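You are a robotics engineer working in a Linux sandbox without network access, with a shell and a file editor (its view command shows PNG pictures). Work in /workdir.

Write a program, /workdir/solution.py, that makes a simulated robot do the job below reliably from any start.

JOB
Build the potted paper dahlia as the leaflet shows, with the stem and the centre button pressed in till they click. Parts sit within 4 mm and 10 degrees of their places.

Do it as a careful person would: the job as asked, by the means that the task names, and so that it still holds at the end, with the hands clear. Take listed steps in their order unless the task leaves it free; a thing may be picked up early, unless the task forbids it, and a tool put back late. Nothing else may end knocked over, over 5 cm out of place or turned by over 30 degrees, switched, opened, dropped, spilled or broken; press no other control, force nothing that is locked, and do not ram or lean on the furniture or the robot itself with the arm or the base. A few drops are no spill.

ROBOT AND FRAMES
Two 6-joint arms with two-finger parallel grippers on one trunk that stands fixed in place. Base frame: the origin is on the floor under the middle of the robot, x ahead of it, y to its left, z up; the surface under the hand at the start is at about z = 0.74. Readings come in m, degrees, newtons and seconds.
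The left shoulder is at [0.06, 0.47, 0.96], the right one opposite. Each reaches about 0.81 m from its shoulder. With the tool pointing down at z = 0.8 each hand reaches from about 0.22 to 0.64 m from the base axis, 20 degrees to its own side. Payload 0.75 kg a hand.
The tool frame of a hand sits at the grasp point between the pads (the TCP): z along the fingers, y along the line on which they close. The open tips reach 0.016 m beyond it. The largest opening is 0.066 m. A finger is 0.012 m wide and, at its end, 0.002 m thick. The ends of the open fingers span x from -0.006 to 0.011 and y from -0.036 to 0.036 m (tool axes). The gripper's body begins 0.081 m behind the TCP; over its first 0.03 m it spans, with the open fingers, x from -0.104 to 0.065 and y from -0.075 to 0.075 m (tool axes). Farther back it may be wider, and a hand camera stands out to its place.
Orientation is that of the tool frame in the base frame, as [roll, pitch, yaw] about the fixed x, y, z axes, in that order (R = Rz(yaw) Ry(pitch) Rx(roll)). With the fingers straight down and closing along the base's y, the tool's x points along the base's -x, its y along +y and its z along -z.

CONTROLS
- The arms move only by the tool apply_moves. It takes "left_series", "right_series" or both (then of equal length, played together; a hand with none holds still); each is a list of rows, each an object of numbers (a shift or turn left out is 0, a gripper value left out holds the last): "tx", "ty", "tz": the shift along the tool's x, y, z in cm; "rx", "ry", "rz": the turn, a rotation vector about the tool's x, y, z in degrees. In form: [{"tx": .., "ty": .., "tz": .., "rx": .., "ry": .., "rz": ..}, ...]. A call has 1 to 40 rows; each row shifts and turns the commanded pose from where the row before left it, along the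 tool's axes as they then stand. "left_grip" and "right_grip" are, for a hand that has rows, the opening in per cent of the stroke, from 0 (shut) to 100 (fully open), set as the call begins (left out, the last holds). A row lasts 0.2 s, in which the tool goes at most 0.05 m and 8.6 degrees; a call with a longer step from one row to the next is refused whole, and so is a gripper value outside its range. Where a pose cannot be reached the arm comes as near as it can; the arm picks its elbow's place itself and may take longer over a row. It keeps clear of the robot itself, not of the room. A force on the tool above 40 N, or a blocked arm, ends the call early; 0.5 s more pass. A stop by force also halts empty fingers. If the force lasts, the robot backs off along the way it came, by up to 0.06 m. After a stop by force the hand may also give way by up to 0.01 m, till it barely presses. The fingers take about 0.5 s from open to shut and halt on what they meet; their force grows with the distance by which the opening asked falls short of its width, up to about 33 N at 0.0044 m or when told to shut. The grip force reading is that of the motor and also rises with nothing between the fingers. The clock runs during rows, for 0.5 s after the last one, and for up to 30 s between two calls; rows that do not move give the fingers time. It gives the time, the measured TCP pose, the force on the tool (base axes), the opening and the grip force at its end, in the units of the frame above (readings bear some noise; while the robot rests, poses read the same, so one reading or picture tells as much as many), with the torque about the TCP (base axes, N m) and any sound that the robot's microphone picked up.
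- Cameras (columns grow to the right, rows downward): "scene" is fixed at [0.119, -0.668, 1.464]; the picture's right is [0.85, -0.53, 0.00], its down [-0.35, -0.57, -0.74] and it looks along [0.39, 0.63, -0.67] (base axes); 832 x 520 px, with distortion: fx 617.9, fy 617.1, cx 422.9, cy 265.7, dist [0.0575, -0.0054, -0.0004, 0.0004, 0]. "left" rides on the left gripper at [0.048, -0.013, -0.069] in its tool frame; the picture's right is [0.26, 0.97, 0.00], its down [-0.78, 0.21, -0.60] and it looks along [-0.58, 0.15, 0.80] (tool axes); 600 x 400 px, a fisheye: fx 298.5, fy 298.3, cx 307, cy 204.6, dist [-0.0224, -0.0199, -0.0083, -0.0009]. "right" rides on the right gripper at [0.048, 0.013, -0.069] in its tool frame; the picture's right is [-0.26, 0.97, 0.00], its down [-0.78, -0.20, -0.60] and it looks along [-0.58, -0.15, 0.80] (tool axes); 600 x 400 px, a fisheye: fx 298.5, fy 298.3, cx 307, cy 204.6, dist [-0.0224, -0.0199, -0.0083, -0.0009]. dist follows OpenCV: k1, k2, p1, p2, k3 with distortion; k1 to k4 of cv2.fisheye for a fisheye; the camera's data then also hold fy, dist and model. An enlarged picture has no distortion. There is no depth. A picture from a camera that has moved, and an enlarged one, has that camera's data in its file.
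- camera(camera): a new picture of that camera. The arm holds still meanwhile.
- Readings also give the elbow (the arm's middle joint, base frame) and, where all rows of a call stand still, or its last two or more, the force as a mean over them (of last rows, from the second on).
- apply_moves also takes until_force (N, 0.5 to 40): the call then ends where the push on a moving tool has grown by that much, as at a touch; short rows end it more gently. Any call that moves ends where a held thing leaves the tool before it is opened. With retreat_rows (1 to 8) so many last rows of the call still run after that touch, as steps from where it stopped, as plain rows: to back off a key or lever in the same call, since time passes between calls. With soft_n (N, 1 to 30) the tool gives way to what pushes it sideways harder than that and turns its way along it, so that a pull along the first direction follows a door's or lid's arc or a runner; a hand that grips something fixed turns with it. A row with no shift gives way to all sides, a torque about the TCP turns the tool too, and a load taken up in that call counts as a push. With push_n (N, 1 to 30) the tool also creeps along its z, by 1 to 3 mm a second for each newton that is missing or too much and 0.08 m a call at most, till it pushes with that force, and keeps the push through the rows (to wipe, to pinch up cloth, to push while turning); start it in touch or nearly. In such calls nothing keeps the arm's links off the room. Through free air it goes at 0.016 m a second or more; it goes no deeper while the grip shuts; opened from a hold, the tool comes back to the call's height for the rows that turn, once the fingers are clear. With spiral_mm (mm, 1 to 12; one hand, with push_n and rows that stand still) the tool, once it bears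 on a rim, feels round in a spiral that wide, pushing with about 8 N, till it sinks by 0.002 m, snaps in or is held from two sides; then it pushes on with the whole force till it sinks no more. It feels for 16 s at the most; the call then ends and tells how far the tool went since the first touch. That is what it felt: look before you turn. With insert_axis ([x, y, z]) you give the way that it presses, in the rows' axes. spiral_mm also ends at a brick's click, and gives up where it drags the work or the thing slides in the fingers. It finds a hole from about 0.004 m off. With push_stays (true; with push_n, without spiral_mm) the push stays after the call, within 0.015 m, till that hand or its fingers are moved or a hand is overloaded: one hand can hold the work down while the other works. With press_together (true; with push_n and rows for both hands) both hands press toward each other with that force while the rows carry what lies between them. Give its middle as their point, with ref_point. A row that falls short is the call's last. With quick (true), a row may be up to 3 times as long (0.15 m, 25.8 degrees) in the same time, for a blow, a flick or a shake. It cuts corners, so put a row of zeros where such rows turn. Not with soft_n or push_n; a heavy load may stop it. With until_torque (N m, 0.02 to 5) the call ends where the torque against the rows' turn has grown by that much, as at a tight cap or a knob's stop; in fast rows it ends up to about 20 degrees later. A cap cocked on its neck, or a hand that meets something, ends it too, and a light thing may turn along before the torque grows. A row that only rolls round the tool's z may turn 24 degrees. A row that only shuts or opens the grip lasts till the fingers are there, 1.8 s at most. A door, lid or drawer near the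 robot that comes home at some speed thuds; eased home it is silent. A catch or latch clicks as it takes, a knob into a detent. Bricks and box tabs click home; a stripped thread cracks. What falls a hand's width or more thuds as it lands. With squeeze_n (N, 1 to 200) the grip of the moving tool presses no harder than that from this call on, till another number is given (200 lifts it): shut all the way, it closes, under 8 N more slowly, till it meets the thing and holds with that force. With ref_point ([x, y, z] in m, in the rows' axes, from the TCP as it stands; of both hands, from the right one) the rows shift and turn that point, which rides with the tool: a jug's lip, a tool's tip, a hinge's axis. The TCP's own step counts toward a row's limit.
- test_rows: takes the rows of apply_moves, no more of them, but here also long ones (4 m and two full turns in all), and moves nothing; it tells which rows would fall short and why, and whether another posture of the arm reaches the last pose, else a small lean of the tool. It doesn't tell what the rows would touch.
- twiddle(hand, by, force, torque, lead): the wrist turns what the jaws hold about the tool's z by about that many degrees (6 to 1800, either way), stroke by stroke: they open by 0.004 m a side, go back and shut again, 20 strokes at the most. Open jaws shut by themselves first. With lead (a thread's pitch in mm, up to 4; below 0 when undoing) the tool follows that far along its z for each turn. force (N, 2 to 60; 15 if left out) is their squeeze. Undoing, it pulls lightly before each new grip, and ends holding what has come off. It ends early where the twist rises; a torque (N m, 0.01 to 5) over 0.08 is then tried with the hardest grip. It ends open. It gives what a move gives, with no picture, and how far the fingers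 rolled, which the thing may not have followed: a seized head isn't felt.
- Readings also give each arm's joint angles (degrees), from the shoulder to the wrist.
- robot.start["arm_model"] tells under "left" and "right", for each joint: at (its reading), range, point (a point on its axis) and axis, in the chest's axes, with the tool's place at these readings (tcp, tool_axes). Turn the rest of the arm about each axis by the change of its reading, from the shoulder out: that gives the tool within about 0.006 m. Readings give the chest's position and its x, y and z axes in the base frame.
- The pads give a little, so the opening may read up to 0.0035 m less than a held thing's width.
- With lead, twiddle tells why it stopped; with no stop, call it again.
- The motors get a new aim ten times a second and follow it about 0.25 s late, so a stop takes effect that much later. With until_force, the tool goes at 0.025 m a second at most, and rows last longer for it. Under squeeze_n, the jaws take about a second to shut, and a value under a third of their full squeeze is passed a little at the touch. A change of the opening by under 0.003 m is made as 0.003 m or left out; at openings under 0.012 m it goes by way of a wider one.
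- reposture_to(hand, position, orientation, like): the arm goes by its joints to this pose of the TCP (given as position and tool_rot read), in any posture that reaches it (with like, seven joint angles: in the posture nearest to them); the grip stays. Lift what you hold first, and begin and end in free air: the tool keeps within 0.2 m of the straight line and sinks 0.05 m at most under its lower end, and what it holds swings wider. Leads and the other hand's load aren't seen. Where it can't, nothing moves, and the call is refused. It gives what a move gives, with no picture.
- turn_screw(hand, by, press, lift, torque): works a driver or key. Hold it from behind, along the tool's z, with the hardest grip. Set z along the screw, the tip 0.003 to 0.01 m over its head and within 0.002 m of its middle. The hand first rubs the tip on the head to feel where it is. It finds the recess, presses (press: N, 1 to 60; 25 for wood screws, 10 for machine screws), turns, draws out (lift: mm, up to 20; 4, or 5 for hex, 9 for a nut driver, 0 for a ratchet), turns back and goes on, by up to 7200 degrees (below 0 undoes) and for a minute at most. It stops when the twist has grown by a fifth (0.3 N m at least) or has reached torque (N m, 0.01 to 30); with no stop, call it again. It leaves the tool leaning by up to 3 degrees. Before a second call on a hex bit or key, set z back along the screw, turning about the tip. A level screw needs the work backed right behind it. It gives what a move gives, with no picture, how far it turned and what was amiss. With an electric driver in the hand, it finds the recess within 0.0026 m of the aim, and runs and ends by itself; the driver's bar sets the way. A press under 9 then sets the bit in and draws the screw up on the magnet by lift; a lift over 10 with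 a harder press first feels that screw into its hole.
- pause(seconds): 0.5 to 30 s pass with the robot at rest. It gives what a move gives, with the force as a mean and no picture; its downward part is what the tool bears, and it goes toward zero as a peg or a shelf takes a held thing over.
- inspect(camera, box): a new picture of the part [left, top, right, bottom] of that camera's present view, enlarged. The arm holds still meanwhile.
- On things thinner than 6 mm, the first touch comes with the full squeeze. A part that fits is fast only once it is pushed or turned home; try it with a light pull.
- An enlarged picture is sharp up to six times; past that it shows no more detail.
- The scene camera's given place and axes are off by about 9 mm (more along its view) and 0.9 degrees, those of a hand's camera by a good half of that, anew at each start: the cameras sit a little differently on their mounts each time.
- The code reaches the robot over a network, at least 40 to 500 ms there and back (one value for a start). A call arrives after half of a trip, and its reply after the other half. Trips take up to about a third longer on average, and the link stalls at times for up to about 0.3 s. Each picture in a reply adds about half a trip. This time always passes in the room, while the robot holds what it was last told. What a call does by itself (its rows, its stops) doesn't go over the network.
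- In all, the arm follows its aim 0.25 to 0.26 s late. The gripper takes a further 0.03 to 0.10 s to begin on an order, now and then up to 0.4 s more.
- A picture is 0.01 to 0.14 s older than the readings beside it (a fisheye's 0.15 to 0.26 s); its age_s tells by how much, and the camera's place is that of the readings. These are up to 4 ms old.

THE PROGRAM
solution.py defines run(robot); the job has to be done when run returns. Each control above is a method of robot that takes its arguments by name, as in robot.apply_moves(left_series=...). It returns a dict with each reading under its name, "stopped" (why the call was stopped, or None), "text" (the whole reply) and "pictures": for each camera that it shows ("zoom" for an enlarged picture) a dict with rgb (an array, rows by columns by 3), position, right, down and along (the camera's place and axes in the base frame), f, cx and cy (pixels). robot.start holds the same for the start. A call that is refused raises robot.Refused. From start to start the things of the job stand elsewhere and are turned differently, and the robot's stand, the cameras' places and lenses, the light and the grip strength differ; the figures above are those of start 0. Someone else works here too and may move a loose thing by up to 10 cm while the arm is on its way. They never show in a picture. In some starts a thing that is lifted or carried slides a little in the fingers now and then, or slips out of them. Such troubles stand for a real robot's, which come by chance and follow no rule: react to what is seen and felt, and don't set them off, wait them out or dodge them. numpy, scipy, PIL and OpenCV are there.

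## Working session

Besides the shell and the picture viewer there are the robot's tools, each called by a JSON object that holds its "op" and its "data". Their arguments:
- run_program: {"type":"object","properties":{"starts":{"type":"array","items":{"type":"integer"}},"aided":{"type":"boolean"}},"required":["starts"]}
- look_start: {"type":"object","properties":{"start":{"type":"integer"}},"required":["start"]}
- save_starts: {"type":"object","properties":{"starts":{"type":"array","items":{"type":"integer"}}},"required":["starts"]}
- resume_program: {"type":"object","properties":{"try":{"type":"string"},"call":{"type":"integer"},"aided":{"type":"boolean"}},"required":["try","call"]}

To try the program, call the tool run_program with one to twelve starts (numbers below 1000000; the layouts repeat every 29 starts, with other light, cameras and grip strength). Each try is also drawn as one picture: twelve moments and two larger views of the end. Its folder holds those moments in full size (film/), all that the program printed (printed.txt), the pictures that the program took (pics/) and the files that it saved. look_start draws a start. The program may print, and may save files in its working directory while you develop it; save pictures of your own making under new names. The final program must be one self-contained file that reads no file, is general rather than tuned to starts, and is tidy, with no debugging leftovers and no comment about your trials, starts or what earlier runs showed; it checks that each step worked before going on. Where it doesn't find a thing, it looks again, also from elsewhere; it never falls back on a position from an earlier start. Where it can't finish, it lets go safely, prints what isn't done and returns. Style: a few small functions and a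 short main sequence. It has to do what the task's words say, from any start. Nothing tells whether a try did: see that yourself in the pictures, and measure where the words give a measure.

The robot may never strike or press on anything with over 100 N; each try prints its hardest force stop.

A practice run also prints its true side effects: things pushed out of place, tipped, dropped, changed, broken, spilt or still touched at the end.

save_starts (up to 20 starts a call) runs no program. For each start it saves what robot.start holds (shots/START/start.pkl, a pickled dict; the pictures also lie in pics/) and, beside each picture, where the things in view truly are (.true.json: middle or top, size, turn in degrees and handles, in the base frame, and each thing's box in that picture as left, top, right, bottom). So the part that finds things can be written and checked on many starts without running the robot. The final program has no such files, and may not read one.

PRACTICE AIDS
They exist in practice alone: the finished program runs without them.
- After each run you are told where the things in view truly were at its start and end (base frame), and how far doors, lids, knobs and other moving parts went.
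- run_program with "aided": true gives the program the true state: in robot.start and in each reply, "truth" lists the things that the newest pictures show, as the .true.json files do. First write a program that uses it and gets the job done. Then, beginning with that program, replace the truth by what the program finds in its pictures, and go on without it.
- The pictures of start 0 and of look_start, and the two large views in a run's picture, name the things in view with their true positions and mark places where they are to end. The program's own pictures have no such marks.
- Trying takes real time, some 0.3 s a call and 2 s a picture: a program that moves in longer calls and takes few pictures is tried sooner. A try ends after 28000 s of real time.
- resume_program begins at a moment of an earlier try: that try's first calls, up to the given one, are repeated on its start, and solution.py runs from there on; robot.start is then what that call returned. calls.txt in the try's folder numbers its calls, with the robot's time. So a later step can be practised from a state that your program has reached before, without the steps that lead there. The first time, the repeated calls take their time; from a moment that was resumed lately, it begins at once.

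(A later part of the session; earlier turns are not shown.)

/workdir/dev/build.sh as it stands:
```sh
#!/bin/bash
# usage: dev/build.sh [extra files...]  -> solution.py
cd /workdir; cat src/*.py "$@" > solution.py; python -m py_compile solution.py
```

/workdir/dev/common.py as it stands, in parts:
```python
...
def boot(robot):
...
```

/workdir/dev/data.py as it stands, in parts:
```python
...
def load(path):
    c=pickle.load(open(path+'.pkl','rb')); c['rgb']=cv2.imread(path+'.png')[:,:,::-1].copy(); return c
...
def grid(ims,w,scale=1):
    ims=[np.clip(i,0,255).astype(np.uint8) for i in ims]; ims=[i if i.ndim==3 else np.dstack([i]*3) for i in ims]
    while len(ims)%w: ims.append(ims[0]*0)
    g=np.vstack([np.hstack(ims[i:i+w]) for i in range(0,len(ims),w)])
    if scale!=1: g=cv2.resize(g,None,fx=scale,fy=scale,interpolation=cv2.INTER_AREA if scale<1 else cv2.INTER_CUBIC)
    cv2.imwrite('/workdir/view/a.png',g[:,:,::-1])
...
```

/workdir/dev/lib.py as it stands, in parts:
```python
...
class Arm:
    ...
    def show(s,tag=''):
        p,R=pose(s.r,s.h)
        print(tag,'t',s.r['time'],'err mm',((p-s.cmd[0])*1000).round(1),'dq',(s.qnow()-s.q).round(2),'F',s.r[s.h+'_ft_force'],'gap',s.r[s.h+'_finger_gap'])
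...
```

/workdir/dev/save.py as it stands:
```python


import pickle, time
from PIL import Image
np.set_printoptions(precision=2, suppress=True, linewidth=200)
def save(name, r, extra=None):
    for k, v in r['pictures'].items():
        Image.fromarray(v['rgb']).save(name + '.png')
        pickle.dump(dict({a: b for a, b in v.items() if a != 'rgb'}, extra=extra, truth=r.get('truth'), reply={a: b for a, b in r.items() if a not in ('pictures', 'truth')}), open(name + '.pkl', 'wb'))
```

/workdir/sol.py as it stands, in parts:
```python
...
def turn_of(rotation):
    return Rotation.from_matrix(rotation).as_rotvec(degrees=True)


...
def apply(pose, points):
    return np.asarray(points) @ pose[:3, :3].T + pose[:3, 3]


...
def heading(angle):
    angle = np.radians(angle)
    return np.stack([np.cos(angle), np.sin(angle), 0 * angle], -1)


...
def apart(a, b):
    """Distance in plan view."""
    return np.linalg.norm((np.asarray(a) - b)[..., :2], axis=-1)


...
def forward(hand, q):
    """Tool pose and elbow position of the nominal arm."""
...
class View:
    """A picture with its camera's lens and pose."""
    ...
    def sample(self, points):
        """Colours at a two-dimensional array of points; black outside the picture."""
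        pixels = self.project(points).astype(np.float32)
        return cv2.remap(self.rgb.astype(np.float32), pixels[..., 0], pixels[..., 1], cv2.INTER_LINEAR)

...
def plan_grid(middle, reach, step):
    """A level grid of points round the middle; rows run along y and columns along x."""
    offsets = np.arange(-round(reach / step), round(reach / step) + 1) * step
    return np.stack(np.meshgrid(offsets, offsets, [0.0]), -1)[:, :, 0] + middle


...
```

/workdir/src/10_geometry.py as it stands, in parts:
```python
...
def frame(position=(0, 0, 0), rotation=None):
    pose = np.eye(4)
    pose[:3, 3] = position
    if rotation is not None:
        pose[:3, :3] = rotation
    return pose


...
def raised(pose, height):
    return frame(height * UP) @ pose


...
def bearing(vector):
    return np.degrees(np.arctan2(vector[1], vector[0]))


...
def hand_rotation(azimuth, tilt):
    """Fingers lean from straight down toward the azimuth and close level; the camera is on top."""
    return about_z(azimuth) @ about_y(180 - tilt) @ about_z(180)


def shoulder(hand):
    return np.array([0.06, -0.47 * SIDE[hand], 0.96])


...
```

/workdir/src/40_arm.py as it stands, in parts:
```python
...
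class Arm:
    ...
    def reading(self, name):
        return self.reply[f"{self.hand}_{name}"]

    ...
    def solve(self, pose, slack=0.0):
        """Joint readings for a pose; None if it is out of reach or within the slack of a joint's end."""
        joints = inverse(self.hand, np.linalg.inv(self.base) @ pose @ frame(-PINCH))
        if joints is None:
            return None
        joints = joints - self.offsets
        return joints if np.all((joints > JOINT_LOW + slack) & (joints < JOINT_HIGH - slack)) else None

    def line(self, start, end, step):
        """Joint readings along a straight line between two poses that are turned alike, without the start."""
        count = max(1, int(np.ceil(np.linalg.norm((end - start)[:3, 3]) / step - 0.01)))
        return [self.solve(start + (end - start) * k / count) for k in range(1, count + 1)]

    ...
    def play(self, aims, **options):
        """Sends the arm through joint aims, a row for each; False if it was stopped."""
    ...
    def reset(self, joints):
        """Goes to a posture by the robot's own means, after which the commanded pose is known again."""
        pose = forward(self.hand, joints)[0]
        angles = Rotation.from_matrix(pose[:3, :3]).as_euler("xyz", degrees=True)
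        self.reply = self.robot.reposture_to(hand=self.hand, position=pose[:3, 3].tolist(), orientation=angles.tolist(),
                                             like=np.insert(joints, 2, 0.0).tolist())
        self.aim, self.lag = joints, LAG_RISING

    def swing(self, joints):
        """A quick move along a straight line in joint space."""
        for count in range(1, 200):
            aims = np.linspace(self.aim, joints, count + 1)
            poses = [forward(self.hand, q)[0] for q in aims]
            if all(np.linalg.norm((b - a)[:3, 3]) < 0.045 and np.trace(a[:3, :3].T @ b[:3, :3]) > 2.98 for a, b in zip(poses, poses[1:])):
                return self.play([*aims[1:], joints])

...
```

```bash
cd /workdir && cat runs/015_start5/out.txt; python - <<'E'
import sys; sys.path.insert(0,'dev')
from data import *
fs=sorted(glob.glob('runs/015_start0/*_a.png'))
ims=[]
for f in fs[:8]:
    for s in 'abcd':
        ims.append(cv2.resize(cv2.imread(f[:-5]+s+'.png')[:,:,::-1],(300,300),interpolation=cv2.INTER_AREA))
grid(ims,8*1,0.75)
print(fs)
E
```

```text
01_sleeve l 30 down [-1.24  1.34 -0.95] [-1.8, 1.6, 1.2] None shut 0.0126 7.0 [-0.81  0.71 -1.33] up 0.0126 None
02_stamen l 30 down [-1.73  1.02 -1.55] [-1.2, 1.7, 1.8] None shut 0.0225 6.7 [-0.44  0.99 -2.22] up 0.0225 None
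06_button l 40 down [-0.09 -0.86  0.48] [-4.4, 2.5, 2.6] None shut 0.0178 7.2 [ 0.42 -1.36 -0.41] up 0.0178 None
07_calyx l 35 down [ 0.48 -0.91  0.19] [-1.0, 2.7, 2.9] None shut 0.0175 6.1 [ 0.64 -0.97 -0.22] up 0.0175 None
11_large l 30 down [-3.29  1.32 -1.78] [-4.0, 3.1, 4.1] None shut 0.0146 6.9 [-2.72 -0.21 -2.27] up 0.0146 None
13_crimson l 30 down [-3.09  1.07 -1.25] [-0.7, 0.8, 1.7] None shut 0.0175 6.1 [-1.79  1.03 -1.54] up 0.0175 None
14_coral l 30 down [-1.79 -0.21  1.07] [-1.4, -0.5, 3.4] None shut 0.0164 6.8 [-1.49 -0.34 -0.65] up 0.0164 None
00_sleeve r 30 down [-0.9  -1.75 -2.57] [-0.5, -1.4, 2.0] None shut 0.0126 7.5 [-0.39 -0.24 -2.9 ] up 0.0126 None
03_felt r 30 down [-1.68 -1.17 -1.41] [0.3, -1.0, 1.6] None shut 0.0499 6.5 [-1.14 -0.37 -1.89] up 0.0499 None
04_sleeve r 30 down [-0.24  0.59  0.51] [-0.3, 0.8, 2.1] None shut 0.0133 6.6 [-0.83  0.16 -1.17] up 0.0133 None
08_rose r 30 down [-1.74 -1.71  0.73] [-0.3, -0.8, 5.5] None shut 0.0175 6.7 [-0.75 -1.41 -0.7 ] up 0.0175 None
09_small r 30 down [-3.23 -0.73 -1.83] [-1.8, -0.8, 2.1] None shut 0.0155 6.3 [-1.37 -0.46 -2.33] up 0.0155 None
10_cream r 35 down [2.05 1.05 4.04] [-3.9, -4.3, 5.2] None shut 0.0164 6.8 [1.56 1.41 1.03] up 0.0164 None
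12_dark r 30 down [-2.29 -0.1   0.32] [-4.3, -2.8, 4.8] None shut 0.0164 6.4 [-2.09  0.71 -0.62] up 0.0164 None
15_peach r 40 down [1.46 2.34 3.11] [-4.7, -1.0, 2.9] None shut 0.0162 7.0 [2.95 1.85 2.48] up 0.0162 None
['runs/015_start0/00_sleeve_a.png', 'runs/015_start0/02_calyx_a.png', 'runs/015_start0/03_sleeve_a.png', 'runs/015_start0/04_stamen_a.png', 'runs/015_start0/05_sleeve_a.png', 'runs/015_start0/06_felt_a.png', 'runs/015_start0/07_button_a.png', 'runs/015_start0/08_coral_a.png', 'runs/015_start0/09_large_a.png', 'runs/015_start0/10_rose_a.png', 'runs/015_start0/11_crimson_a.png', 'runs/015_start0/12_small_a.png', 'runs/015_start0/13_cream_a.png', 'runs/015_start0/14_peach_a.png', 'runs/015_start0/15_dark_a.png']
```

View /workdir/view/a.png

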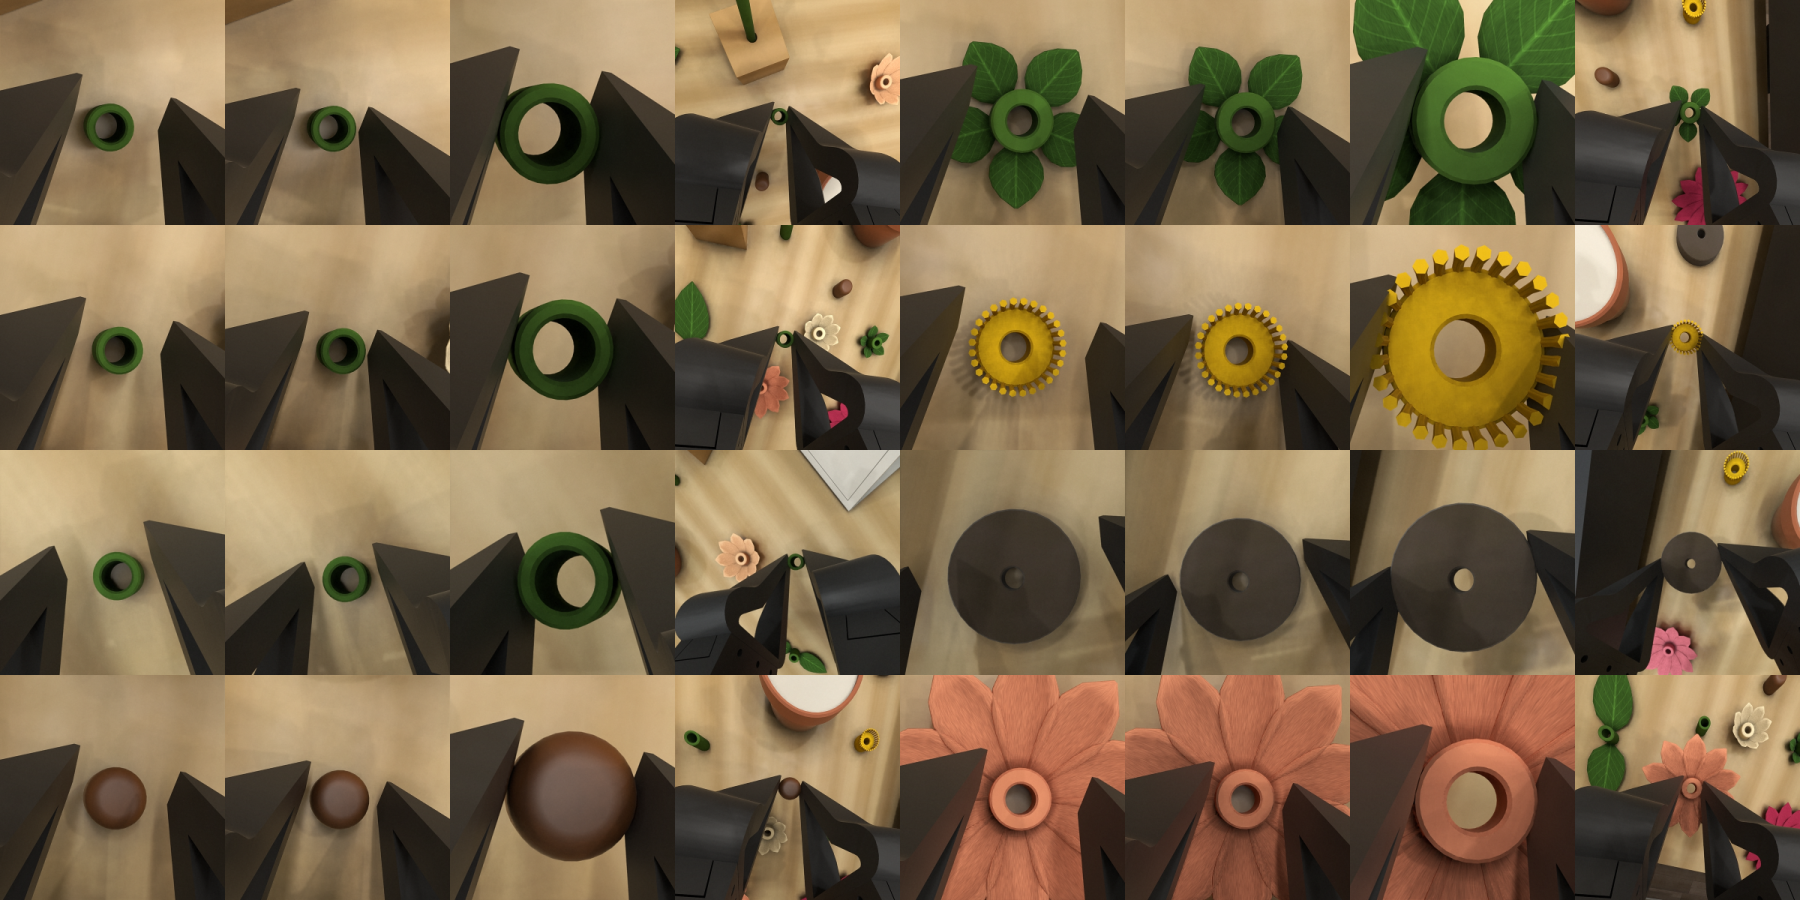

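```bash
cd /workdir && python - <<'E'
import sys; sys.path.insert(0,'dev')
from data import *
fs=sorted(glob.glob('runs/015_start0/*_a.png'))
ims=[]
for f in fs[8:]+[f for f in sorted(glob.glob('runs/015_start5/*_a.png')) if 'cream' in f]:
    for s in 'abcd':
        ims.append(cv2.resize(cv2.imread(f[:-5]+s+'.png')[:,:,::-1],(300,300),interpolation=cv2.INTER_AREA))
grid(ims,8*1,0.75)
E
```

```text
(no output)
```

View /workdir/view/a.png

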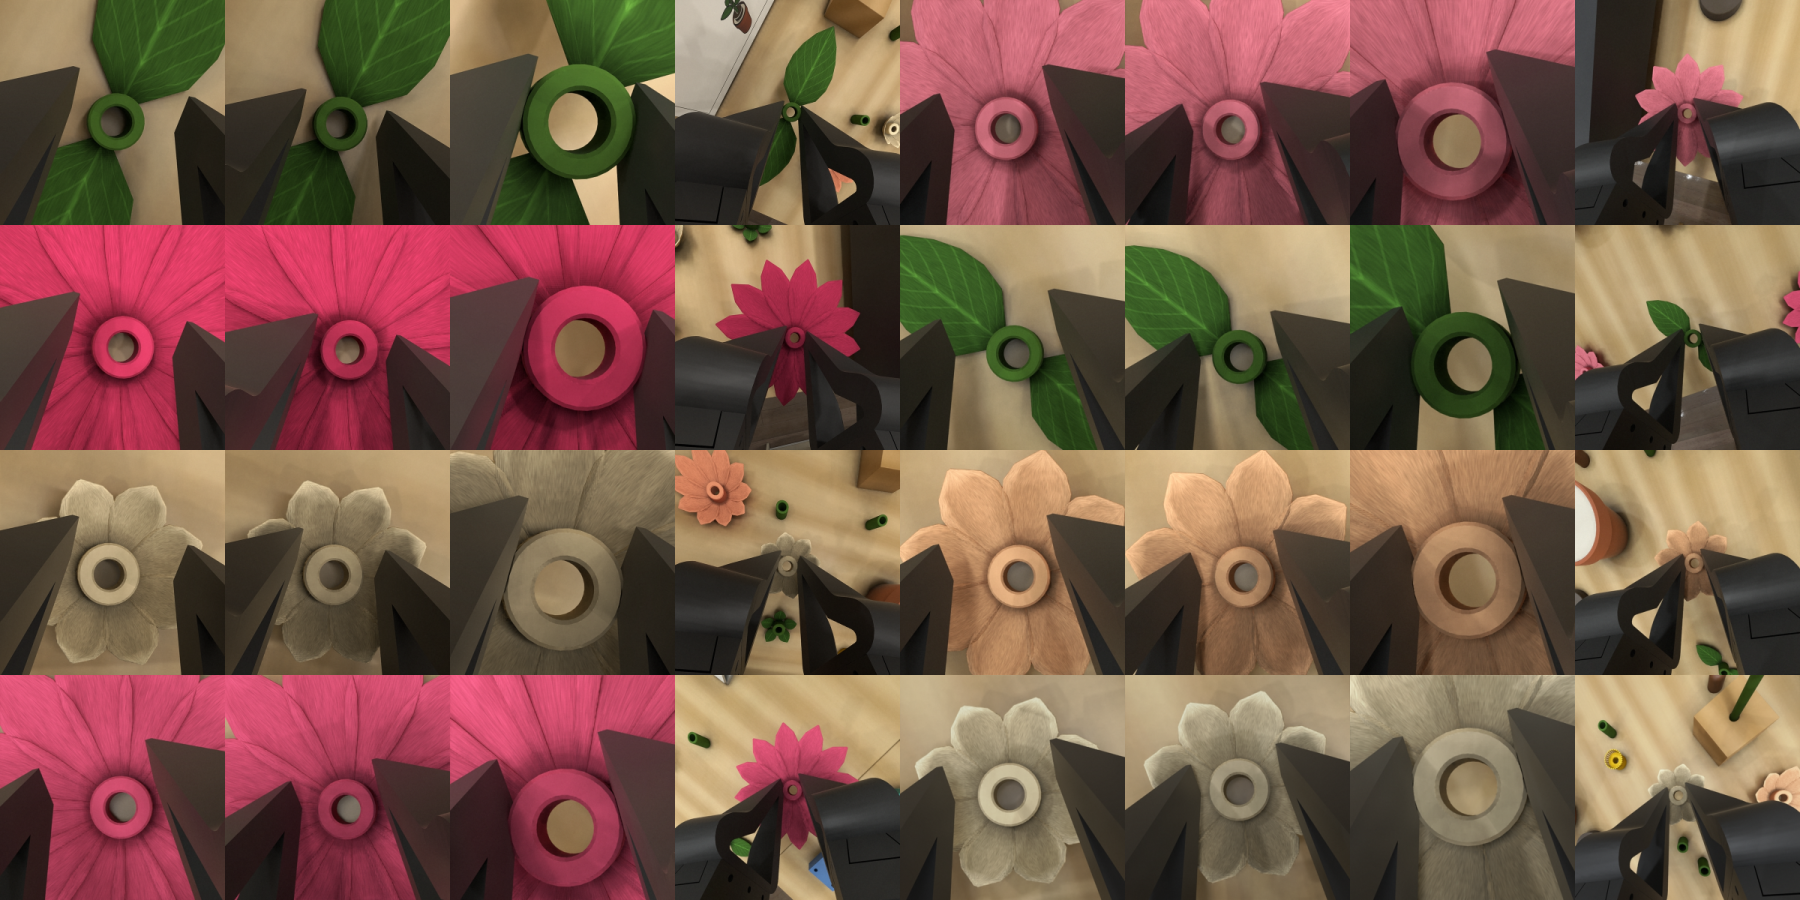

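```bash
cd /workdir && cat src/*.py > sol.py && python - <<'E'
import sys; sys.path.insert(0,'dev')
from data import *
from sol import *
fs=sorted(glob.glob('runs/015_start0/*_c.png'))
ims=[]
for f in fs:
    c=load(f[:-4]); e=c['extra']; v=View(c,e['cam'])
    g=plan_grid(e['point'],0.014,0.0001)
    im=v.sample(g); im=255*(im/np.percentile(im,99))**0.8
    ims.append(im[::-1])
    print(f[-16:], np.round(v.eye-e['point'],4), np.round(apply(np.linalg.inv(e['pose']),e['point']),4))
grid(ims,5,1.2)
E
```

```text
/00_sleeve_c.png [0.0057 0.0094 0.0879] [ 0.0065  0.001  -0.0101]
0/02_calyx_c.png [ 0.011  -0.0039  0.0923] [ 0.0042 -0.0015 -0.006 ]
/03_sleeve_c.png [0.0134 0.0006 0.0878] [ 0.0062 -0.0005 -0.0097]
/04_stamen_c.png [ 0.0131 -0.0011  0.0895] [ 0.0068 -0.0006 -0.0083]
/05_sleeve_c.png [ 0.0126 -0.01    0.0908] [ 0.0074  0.0007 -0.0106]
t0/06_felt_c.png [0.0139 0.0037 0.0952] [ 0.0039  0.0015 -0.0072]
/07_button_c.png [ 0.012  -0.0033  0.0875] [ 0.006  -0.0019 -0.0103]
0/08_coral_c.png [0.0111 0.0007 0.0929] [ 0.0041 -0.0022 -0.0056]
0/09_large_c.png [0.0106 0.0041 0.0915] [ 0.0052 -0.002  -0.0063]
t0/10_rose_c.png [0.0137 0.0011 0.0965] [ 0.0036  0.0026 -0.0059]
11_crimson_c.png [ 0.0094 -0.0022  0.0931] [ 0.0043 -0.0032 -0.0058]
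0/12_small_c.png [ 0.0144 -0.0077  0.0967] [ 0.0043  0.001  -0.0055]
0/13_cream_c.png [-0.0001  0.0094  0.0935] [ 0.0034 -0.0009 -0.0047]
0/14_peach_c.png [ 0.0153 -0.0054  0.0976] [ 0.0029  0.     -0.005 ]
t0/15_dark_c.png [ 0.0098 -0.0124  0.0958] [ 0.0045  0.0013 -0.0059]
```

View /workdir/view/a.png

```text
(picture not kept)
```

```bash
cd /workdir
cat > src/35_fine.py <<'E'


# ---------------------------------------------------------------- close looks

def edge_field(view, grid, blur=1.2):
    """The direction of edges as doubled-angle complex numbers; faint and strong edges weigh nearly alike."""
    logs = cv2.GaussianBlur(np.log(view.sample(grid) + 8.0), (0, 0), blur)
    slope = cv2.Sobel(logs, -1, 1, 0, scale=1 / 8) + 1j * cv2.Sobel(logs, -1, 0, 1, scale=1 / 8)
    field = (slope ** 2).sum(axis=-1)
    strength = np.sqrt(abs(field)) + 1e-9
    return field / strength ** 2 * np.log1p(strength / 0.015)


def find_circles(view, middle, reach, radii, step=0.0001):
    """The centre of level concentric circles near a point, at its height, and how well they show."""
    grid = plan_grid(middle, reach + max(radii) + 6 * step, step)
    field = edge_field(view, grid)
    offsets = plan_grid(np.zeros(3), max(radii) + 5 * step, step)
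    ring = sum(np.exp(-0.5 * ((apart(offsets, 0) - radius) / (1.3 * step)) ** 2) / radius for radius in radii)
    kernel = ring / ring.sum() * np.exp(2j * np.arctan2(offsets[..., 1], offsets[..., 0]))
    score = sum(cv2.matchTemplate(part(field).astype(np.float32), part(kernel).astype(np.float32), cv2.TM_CCORR) for part in (np.real, np.imag))
    row, column = np.array(np.unravel_index(score.argmax(), score.shape)) + len(offsets) // 2
    return grid[row, column], score.max()
E
cat src/*.py > sol.py && cat > dev/t9.py <<'E'
import sys; sys.path.insert(0,'dev')
from data import *
from sol import *
np.set_printoptions(precision=2, suppress=True, linewidth=200)
RAD={'sleeve':(.005,.0069),'large':(.005,.008),'small':(.005,.008),'felt':(.005,.027),'button':(.009,),'stamen':(.005,.0043)}
ims=[]
for s in (0,5):
  for f in sorted(glob.glob(f'runs/015_start{s}/*_a.png')):
    o=[]
    for k in 'abc':
        c=load(f[:-5]+k); e=c['extra']; v=View(c,e['cam']); n=e['name'].split()[0]
        p,sc=find_circles(v,e['point'],0.005,RAD.get(n,(.005,.009)))
        o+=[(p-e['point'])[:2]*1000,round(sc,2)]
        if k=='c': o+=[apply(np.linalg.inv(e['pose']),p)*1000]
        if k=='a':
            r=np.arange(3,12,0.05)*1e-3 if n!='felt' else np.r_[np.arange(3,6,.05),np.arange(24,30,.05)]*1e-3
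            g=p+r[:,None,None]*heading(np.arange(0,360,2.))[None]
            L=np.log(v.sample(g)+8).mean(-1); d=np.median(np.abs(np.gradient(cv2.GaussianBlur(L,(0,0),1),axis=0)),axis=1)
            pk=[i for i in range(2,len(d)-2) if d[i]==d[max(0,i-4):i+5].max() and d[i]>0.15*d.max()]
            pr=' '.join('%.2f(%.0f)'%(r[i]*1000,d[i]*1000) for i in pk)
    print(s,n,*o,pr)
E
python dev/t9.py
```

```text
0 sleeve [-1.6 -0.9] 2.25 [-1.7 -1. ] 2.21 [-1.8 -0.1] 2.09 [  5.12   1.8  -10.88] 4.40(256) 5.05(75) 6.90(185)
0 calyx [-3.2  0.7] 1.99 [-3.3  0.3] 1.7 [-2.4  0.3] 1.75 [ 4.67  0.88 -5.69] 4.45(173) 5.10(69) 8.50(37) 9.05(145)
0 sleeve [-2.7 -0.2] 2.21 [-2.8 -0.4] 2.05 [-1.2  0. ] 2.04 [ 6.16  0.71 -9.77] 4.40(181) 5.05(74) 6.40(28) 6.90(160)
0 stamen [-1.6 -0.2] 2.33 [-1.5 -0.2] 2.27 [-1.2 -0.3] 2.06 [ 7.15  0.59 -8.06] 4.35(207) 5.00(105) 10.75(128) 11.20(31)
0 sleeve [-0.3 -2.4] 2.21 [-0.1 -2.4] 2.07 [-1.3 -1.6] 2.04 [  5.64   0.1  -11.5 ] 3.70(28) 4.35(171) 5.00(61) 6.90(131)
0 felt [ 1.  -2.4] 1.05 [ 0.9 -2.1] 1.0 [-0.7 -3.1] 1.3 [ 1.84 -0.66 -8.35] 3.10(7) 3.85(16) 4.20(11) 4.80(9) 5.40(4) 5.95(13) 26.30(13) 26.75(21)
0 button [-1.1  0.5] 2.72 [-1.3  0.4] 2.78 [-2.  -0.5] 2.77 [ 6.63  0.02 -9.92] 9.00(157)
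0 coral [-2.7 -0.7] 2.17 [-2.7 -1. ] 1.7 [-2.9 -0.9] 1.75 [ 4.57  0.81 -5.22] 4.40(194) 5.10(65) 8.35(56) 9.00(149)
0 large [-1.6 -1.2] 1.93 [-1.5 -1.5] 1.93 [-2.9 -2.3] 1.98 [ 6.21  1.57 -5.66] 4.45(194) 5.15(71) 7.55(39) 8.05(106)
0 rose [-1.2 -3. ] 1.98 [-1.8 -3.1] 1.61 [-0.9 -4. ] 1.49 [ 0.7   0.11 -7.49] 4.35(150) 4.95(42) 8.40(37) 8.90(104)
0 crimson [-3.4  1.1] 2.13 [-3.6  0.4] 1.7 [-3.7  0.5] 1.83 [ 5.02  0.44 -5.43] 4.40(148) 5.05(57) 8.35(36) 8.95(154)
0 small [-1.1 -2.9] 2.1 [-1.4 -2.9] 1.87 [-1.3 -3.5] 1.85 [ 1.08  0.36 -7.32] 4.40(193) 5.10(57) 8.00(126)
0 cream [-0.6 -1.2] 2.13 [-0.6 -1.2] 1.6 [-2.4 -2.4] 1.5 [ 1.3   1.46 -5.97] 4.40(213) 5.05(58) 8.35(48) 8.95(136)
0 peach [ 1.1 -2.6] 2.07 [ 0.6 -2.4] 1.56 [-0.3 -2.5] 1.5 [ 0.65  0.06 -6.19] 4.40(173) 5.05(52) 8.35(45) 8.95(109)
0 dark [-1.3 -4.6] 2.07 [-1.6 -4.6] 1.59 [-4.1 -3.8] 1.6 [-0.3   0.04 -8.54] 4.35(156) 5.05(47) 8.35(43) 8.95(123)
5 sleeve [-2.5 -0.6] 2.03 [-2.5 -0.5] 2.0 [-2.2 -1.1] 2.08 [  5.23   0.6  -12.96] 3.90(29) 4.40(157) 5.05(44) 6.95(113)
5 sleeve [-1.   0.5] 2.13 [-1.   0.1] 2.02 [-0.8  0.3] 1.9 [  6.47  -0.1  -10.48] 4.40(189) 5.10(86) 6.95(155)
5 stamen [-1.1  0.5] 2.29 [-1.3  0.1] 2.18 [-0.7  0.2] 1.9 [ 5.78 -0.21 -8.44] 4.40(159) 5.05(88) 10.90(104) 11.40(35)
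5 felt [ 0.1 -1.4] 1.17 [ 0.7 -1.5] 1.12 [-0.7 -1.4] 1.25 [ 3.96  0.13 -9.08] 3.55(14) 4.45(26) 5.05(16) 24.00(30) 26.80(48)
5 sleeve [-3.2  0. ] 2.03 [-3.2 -0.1] 2.11 [-3.3 -0.6] 1.95 [  3.89   0.72 -11.73] 3.75(27) 4.00(27) 4.40(150) 5.05(47) 7.00(112)
5 button [-1.3  0.8] 2.47 [-1.3  1.1] 2.78 [-0.2  0.8] 2.41 [ 4.97 -0.31 -9.41] 9.10(119)
5 calyx [-1.  -0.2] 1.77 [-0.7 -1.6] 1.73 [-0.6 -1.6] 1.91 [ 4.15  1.14 -4.7 ] 3.50(9) 4.35(51) 4.85(29) 8.90(35) 9.35(54) 10.35(13) 11.15(8) 11.80(8)
5 rose [-0.2 -0.9] 2.18 [-0.5 -1.2] 1.75 [-0.8 -1. ] 1.68 [ 3.67  0.14 -5.57] 4.40(167) 5.05(46) 8.40(43) 9.00(136)
5 small [-0.8 -0.9] 2.04 [-0.9 -0.5] 1.96 [-1.3 -0.6] 1.96 [ 4.01  0.12 -7.25] 3.60(37) 4.50(155) 5.15(59) 7.55(34) 8.10(124)
5 cream [-0.2 -1.6] 2.11 [ 0.8 -0.8] 1.5 [ 1.5 -0.3] 1.54 [ 1.53  0.47 -5.04] 4.40(153) 5.05(45) 8.40(43) 9.00(103)
5 large [ 0.5 -0.1] 1.94 [ 1.5 -0.3] 1.85 [ 1.3 -0.9] 1.85 [ 7.48  1.34 -5.29] 4.50(222) 5.15(66) 8.10(155)
5 dark [-1.3 -1.3] 2.08 [-1.5 -1.2] 1.65 [-2.3 -0.6] 1.59 [ 2.14  0.23 -6.34] 4.40(169) 5.10(46) 8.45(46) 9.05(118)
5 crimson [-1.3  0.5] 2.14 [-0.6  0.4] 1.78 [-1.7  0.6] 1.73 [ 4.09 -0.16 -6.33] 4.40(163) 5.05(50) 8.40(46) 9.00(168)
5 coral [ 0.4 -0.5] 2.19 [ 0.4 -0.6] 1.82 [ 0.8 -1. ] 1.56 [ 4.85  1.69 -4.9 ] 4.40(221) 5.05(78) 8.40(56) 9.00(157)
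5 peach [-0.8 -1.4] 2.05 [-0.7 -1.5] 1.55 [ 0.9 -3.3] 1.52 [-1.96  0.44 -6.24] 4.40(148) 5.10(44) 8.40(40) 9.05(94)
```

```bash
cd /workdir && cat > dev/e13.py <<'E'
def run(robot):
    arms, things, stem, leaflet = boot(robot)
    a = arms[0]; log = []
    def rec(tag): log.append((tag, a.reply['time'], a.aim.copy(), a.joints, a.reading('ft_force'), a.reading('moment'), a.reading('joint angles')))
    p = np.array([0.42, 0.1, 1.0]); P = frame(p, hand_rotation(bearing(p - shoulder('left')) + 30, 30))
    q = a.solve(P); a.swing(q); a.reset(q); rec('reset')
    tri = lambda t: 2 / np.pi * np.arcsin(np.sin(2 * np.pi * t))
    for n in range(1, 73):
        a.play([q + np.array([1.0, 1.6, 1.3, 1.2, 1.2, 1.2]) * tri(n / np.array([18, 36, 24, 14.4, 12, 72 / 7]))]); rec('tri')
    a.reset(q); rec('reset')
    for n in range(8):
        a.reply = robot.pause(seconds=1.0); rec('pause')
    for n in range(1, 31):
        a.play([a.solve(raised(P, -0.001 * n))]); rec('down')
    for n in range(8):
        a.play([a.aim]); rec('still')
    a.reset(a.aim); rec('reset')
    pickle.dump(log, open('log.pkl', 'wb'))
E
dev/build.sh dev/save.py dev/common.py dev/e13.py; python - <<'E'
import pickle
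s=pickle.load(open('/workdir/shots/0/start.pkl','rb'))
print(s.keys()); print(s['arm_model']['left'])
E
```

```text
dict_keys(['stopped', 'text', 'time', 'left_position', 'left_tool_rot', 'left_ft_force', 'left_moment', 'left_finger_gap', 'left_grasp_force', 'left_joint angles', 'left_elbow', 'right_position', 'right_tool_rot', 'right_ft_force', 'right_moment', 'right_finger_gap', 'right_grasp_force', 'right_joint angles', 'right_elbow', 'chest position', 'chest axes', 'pictures', 'arm_model'])
{'at': [52.05, 17.21, 0.0, 68.93, 0.0, 94.83, 51.78], 'range': [[-175.0, 175.0], [-104.0, 70.0], [0.0, 0.0], [2.0, 178.0], [-175.0, 175.0], [-105.0, 126.0], [-175.0, 175.0]], 'point': [[0.06, 0.47, -0.0481], [0.06, 0.47, 0.0], [0.06, 0.47, 0.0], [0.1496, 0.3551, 0.2689], [0.2723, 0.1978, 0.2824], [0.3336, 0.1191, 0.2891], [0.3325, 0.1205, 0.1844]], 'axis': [[0.0, 0.0, -1.0], [0.7886, 0.6149, 0.0], [0.0, 0.0, 0.0], [0.7886, 0.6149, 0.0], [-0.6135, 0.7868, -0.0673], [0.7886, 0.6149, 0.0], [0.0104, -0.0134, 0.9999]], 'slides': [False, False, False, False, False, False, False], 'tcp': [0.3316, 0.1218, 0.0894], 'tool_axes': [[-0.9999, 0.0039, 0.0097], [0.004, 0.9999, 0.0133], [-0.0096, 0.0134, -0.9999]]}
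```

{"op": "run_program", "data": {"starts": [0]}}

```text
start 0: the program ran to its end; ended at 125 s after 125 calls; force stops 0; side effects: none; picture: runs/016_start0/film.png
truly, at the start (base frame, m): weighted clay pot middle [0.351, -0.052, 0.765], turned -2.0 degrees; felt soil disc middle [0.247, -0.132, 0.745], turned 86.0 degrees; stem sleeve middle [0.457, 0.013, 0.75], turned -96.0 degrees; large leaf pair middle [0.528, 0.186, 0.746], turned 98.0 degrees; stem sleeve middle [0.548, -0.19, 0.75], turned 26.0 degrees; small leaf pair middle [0.447, -0.303, 0.746], turned -60.0 degrees; stem sleeve middle [0.431, 0.137, 0.75], turned 134.0 degrees; star calyx middle [0.284, 0.098, 0.746], turned -65.0 degrees; crimson petal ring middle [0.257, 0.244, 0.745], turned 74.0 degrees; dark pink petal ring middle [0.595, -0.333, 0.746], turned -95.0 degrees; rose pink petal ring middle [0.242, -0.28, 0.748], turned -51.0 degrees; coral petal ring middle [0.43, 0.212, 0.749], turned -1.0 degrees; peach petal ring middle [0.472, -0.137, 0.749], turned 12.0 degrees; cream petal ring middle [0.376, 0.116, 0.749], turned -10.0 degrees; stamen ring middle [0.255, -0.017, 0.745], turned -139.0 degrees; flower stem middle [0.529, 0.032, 0.858], turned 12.0 degrees
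truly, at the end (base frame, m): weighted clay pot middle [0.351, -0.052, 0.765], turned -2.0 degrees; felt soil disc middle [0.247, -0.132, 0.745], turned 86.0 degrees; stem sleeve middle [0.457, 0.013, 0.75], turned -96.0 degrees; large leaf pair middle [0.528, 0.186, 0.746], turned 98.0 degrees; stem sleeve middle [0.548, -0.19, 0.75], turned 26.0 degrees; small leaf pair middle [0.447, -0.303, 0.746], turned -60.0 degrees; stem sleeve middle [0.431, 0.137, 0.75], turned 134.0 degrees; star calyx middle [0.284, 0.098, 0.746], turned -65.0 degrees; crimson petal ring middle [0.257, 0.244, 0.745], turned 74.0 degrees; dark pink petal ring middle [0.595, -0.333, 0.746], turned -95.0 degrees; rose pink petal ring middle [0.242, -0.28, 0.748], turned -51.0 degrees; coral petal ring middle [0.43, 0.212, 0.749], turned -1.0 degrees; peach petal ring middle [0.472, -0.137, 0.749], turned 12.0 degrees; cream petal ring middle [0.376, 0.116, 0.749], turned -10.0 degrees; stamen ring middle [0.255, -0.017, 0.745], turned -139.0 degrees; flower stem middle [0.529, 0.032, 0.858], turned 12.0 degrees
```

```bash
cd /workdir && cat > dev/t10.py <<'E'
import sys; sys.path.insert(0,'dev')
from data import *
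from sol import *
np.set_printoptions(precision=2, suppress=True, linewidth=200)
log=pickle.load(open('runs/016_start0/log.pkl','rb'))
def jac(q):
    P=forward('left',q)[0]; J=[]
    for i in range(6):
        d=np.zeros(6); d[i]=1e-3; Q=forward('left',q+d)[0]
        J.append(np.r_[(Q-P)[:3,3], np.radians(turn_of(Q[:3,:3]@P[:3,:3].T))]/np.radians(1e-3))
    return np.array(J).T
A=np.array([l[2] for l in log]); Q=np.array([l[3] for l in log]); T=np.array([jac(l[3]).T@np.r_[l[4],l[5]] for l in log]); tag=np.array([l[0] for l in log])
print(Q[0])
m=tag=='tri'
for i in range(6):
    c=np.polyfit(np.radians(Q[m,i]-A[m,i]),T[m,i],1); r=T[m,i]-np.polyval(c,np.radians(Q[m,i]-A[m,i])); print(i,'k',c,'res',r.std(),'in deg',np.degrees(r.std()/c[0]), 'tau range',T[m,i].min(),T[m,i].max())
import matplotlib; matplotlib.use('Agg'); import matplotlib.pyplot as plt
f,ax=plt.subplots(6,2,figsize=(16,11))
for i in range(6):
    ax[i,0].plot(A[:,i]-A[0,i],'.-'); ax[i,0].plot(Q[:,i]-A[0,i],'.-'); ax[i,1].plot(Q[:,i]-A[:,i],'.-'); ax[i,1].grid(); b=ax[i,1].twinx(); b.plot(T[:,i],'r.',ms=3)
plt.tight_layout(); plt.savefig('view/a.png',dpi=95)
E
python dev/t10.py
```

```text
[  52.72   14.62   85.51  -21.38   59.5  -134.85]
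0 k [29.68  0.06] res 0.35173670254619005 in deg 0.6789547269424545 tau range -0.9848359704220337 0.8022220131181337
1 k [35.68 -0.3 ] res 0.5225720233805399 in deg 0.8390673278652439 tau range -1.2879671139644049 1.60071036657474
2 k [116.33  -1.02] res 0.5757576650476478 in deg 0.2835792537341831 tau range -2.0277911652975105 1.9273030498581067
3 k [3.74 0.04] res 0.13567347197094257 in deg 2.078990993799875 tau range -0.2965741243746024 0.36163754589654307
4 k [ 9.52 -0.04] res 0.6458206296703063 in deg 3.886847046410435 tau range -1.443711654071558 1.1732177824174723
5 k [0.23 0.  ] res 0.028994815878221756 in deg 7.298711045749126 tau range -0.05326537782815946 0.061371546607398235Traceback (most recent call last):
  File "/workdir/dev/t10.py", line 17, in <module>
    import matplotlib; matplotlib.use('Agg'); import matplotlib.pyplot as plt
    ^^^^^^^^^^^^^^^^^
ModuleNotFoundError: No module named 'matplotlib'
```

View /workdir/view/a.png

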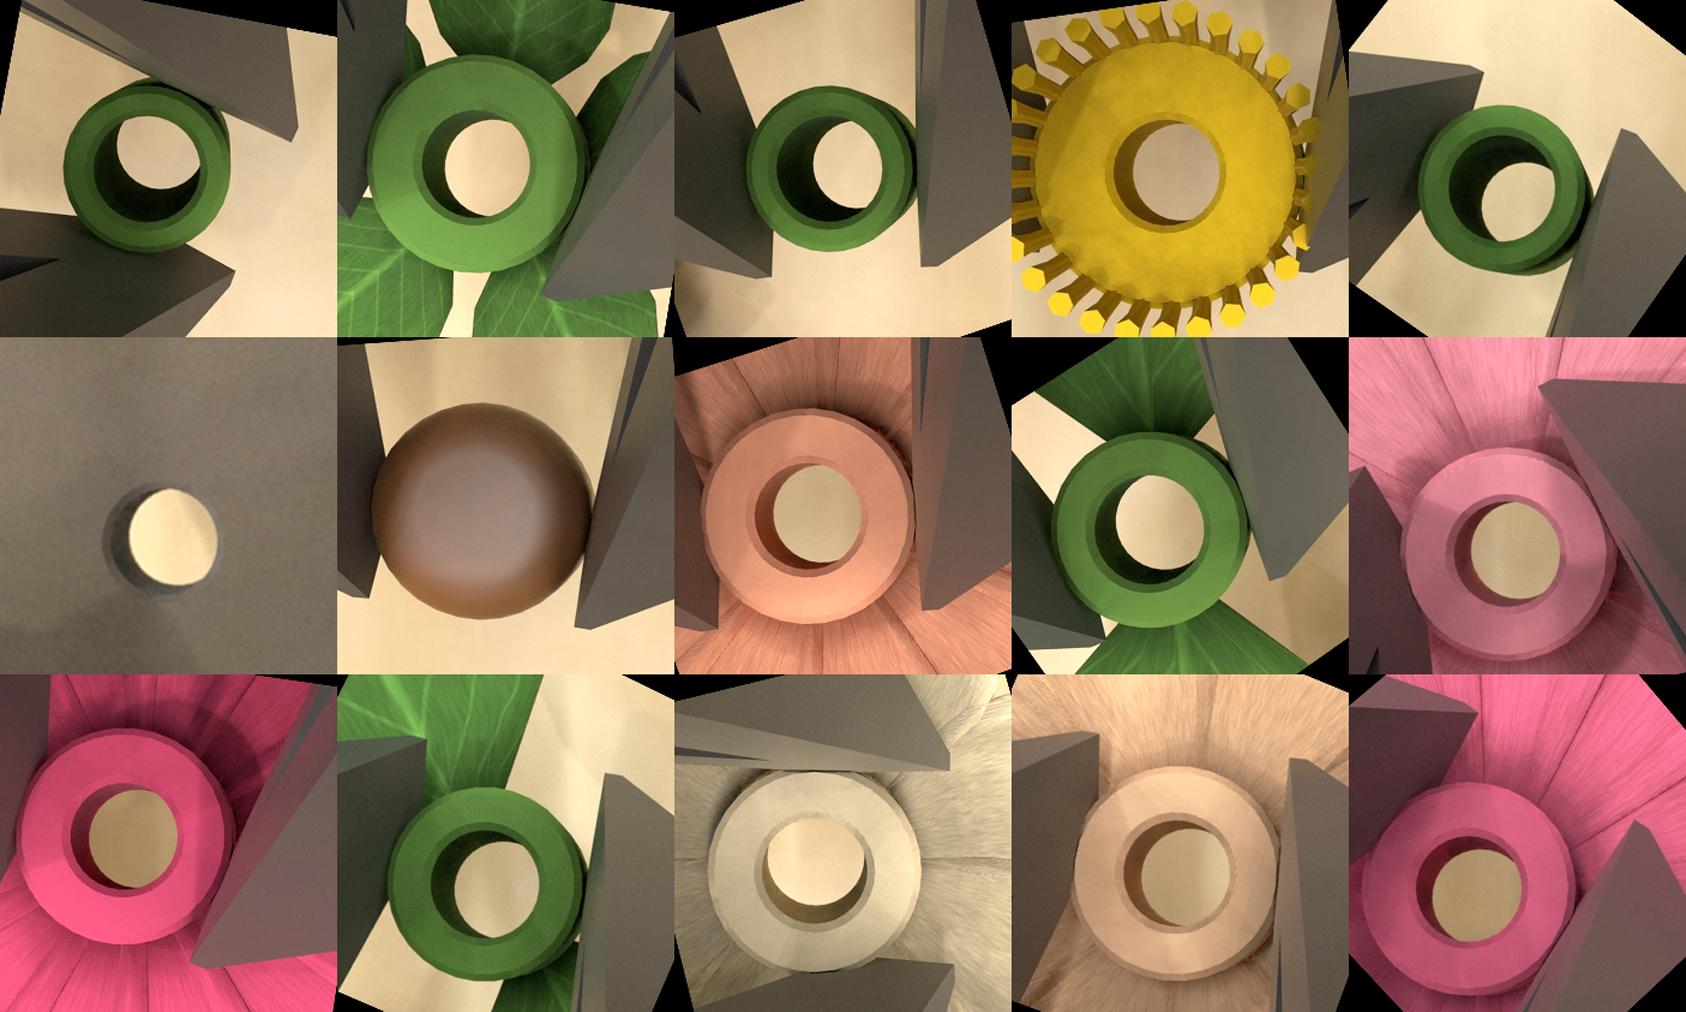

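```bash
cd /workdir && cat >> dev/data.py <<'E'
def plot(series,w=640,h=150,label=''):
    im=np.full((h,w,3),255,np.uint8); lo=min(np.min(s) for s in series); hi=max(np.max(s) for s in series)+1e-9
    Y=lambda v:(h-8-(np.asarray(v)-lo)/(hi-lo)*(h-16)).astype(int)
    if lo<0<hi: cv2.line(im,(0,int(Y(0))),(w,int(Y(0))),(200,200,200))
    for s,c in zip(series,[(0,0,200),(220,0,0),(0,150,0),(200,150,0)]):
        p=np.c_[np.linspace(4,w-4,len(s)).astype(int),Y(s)].astype(np.int32); cv2.polylines(im,[p],False,c,1,cv2.LINE_AA)
        for q in p: cv2.circle(im,tuple(map(int,q)),1,c,-1)
    cv2.putText(im,'%s %.2f..%.2f'%(label,lo,hi),(4,12),0,0.4,(0,0,0)); im[-1]=0; im[:,-1]=0; return im
E
sed -i '/^import matplotlib/,$d' dev/t10.py && cat >> dev/t10.py <<'E'
ims=[]
for i in range(6): ims+=[plot([A[:,i]-A[0,i],Q[:,i]-A[0,i]],w=500,label=f'j{i+1} aim,q'),plot([Q[:,i]-A[:,i]],w=500,label='lag'),plot([T[:,i]],w=500,label='tau')]
grid(ims,3)
E
python dev/t10.py >/dev/null
```

```text
(no output)
```

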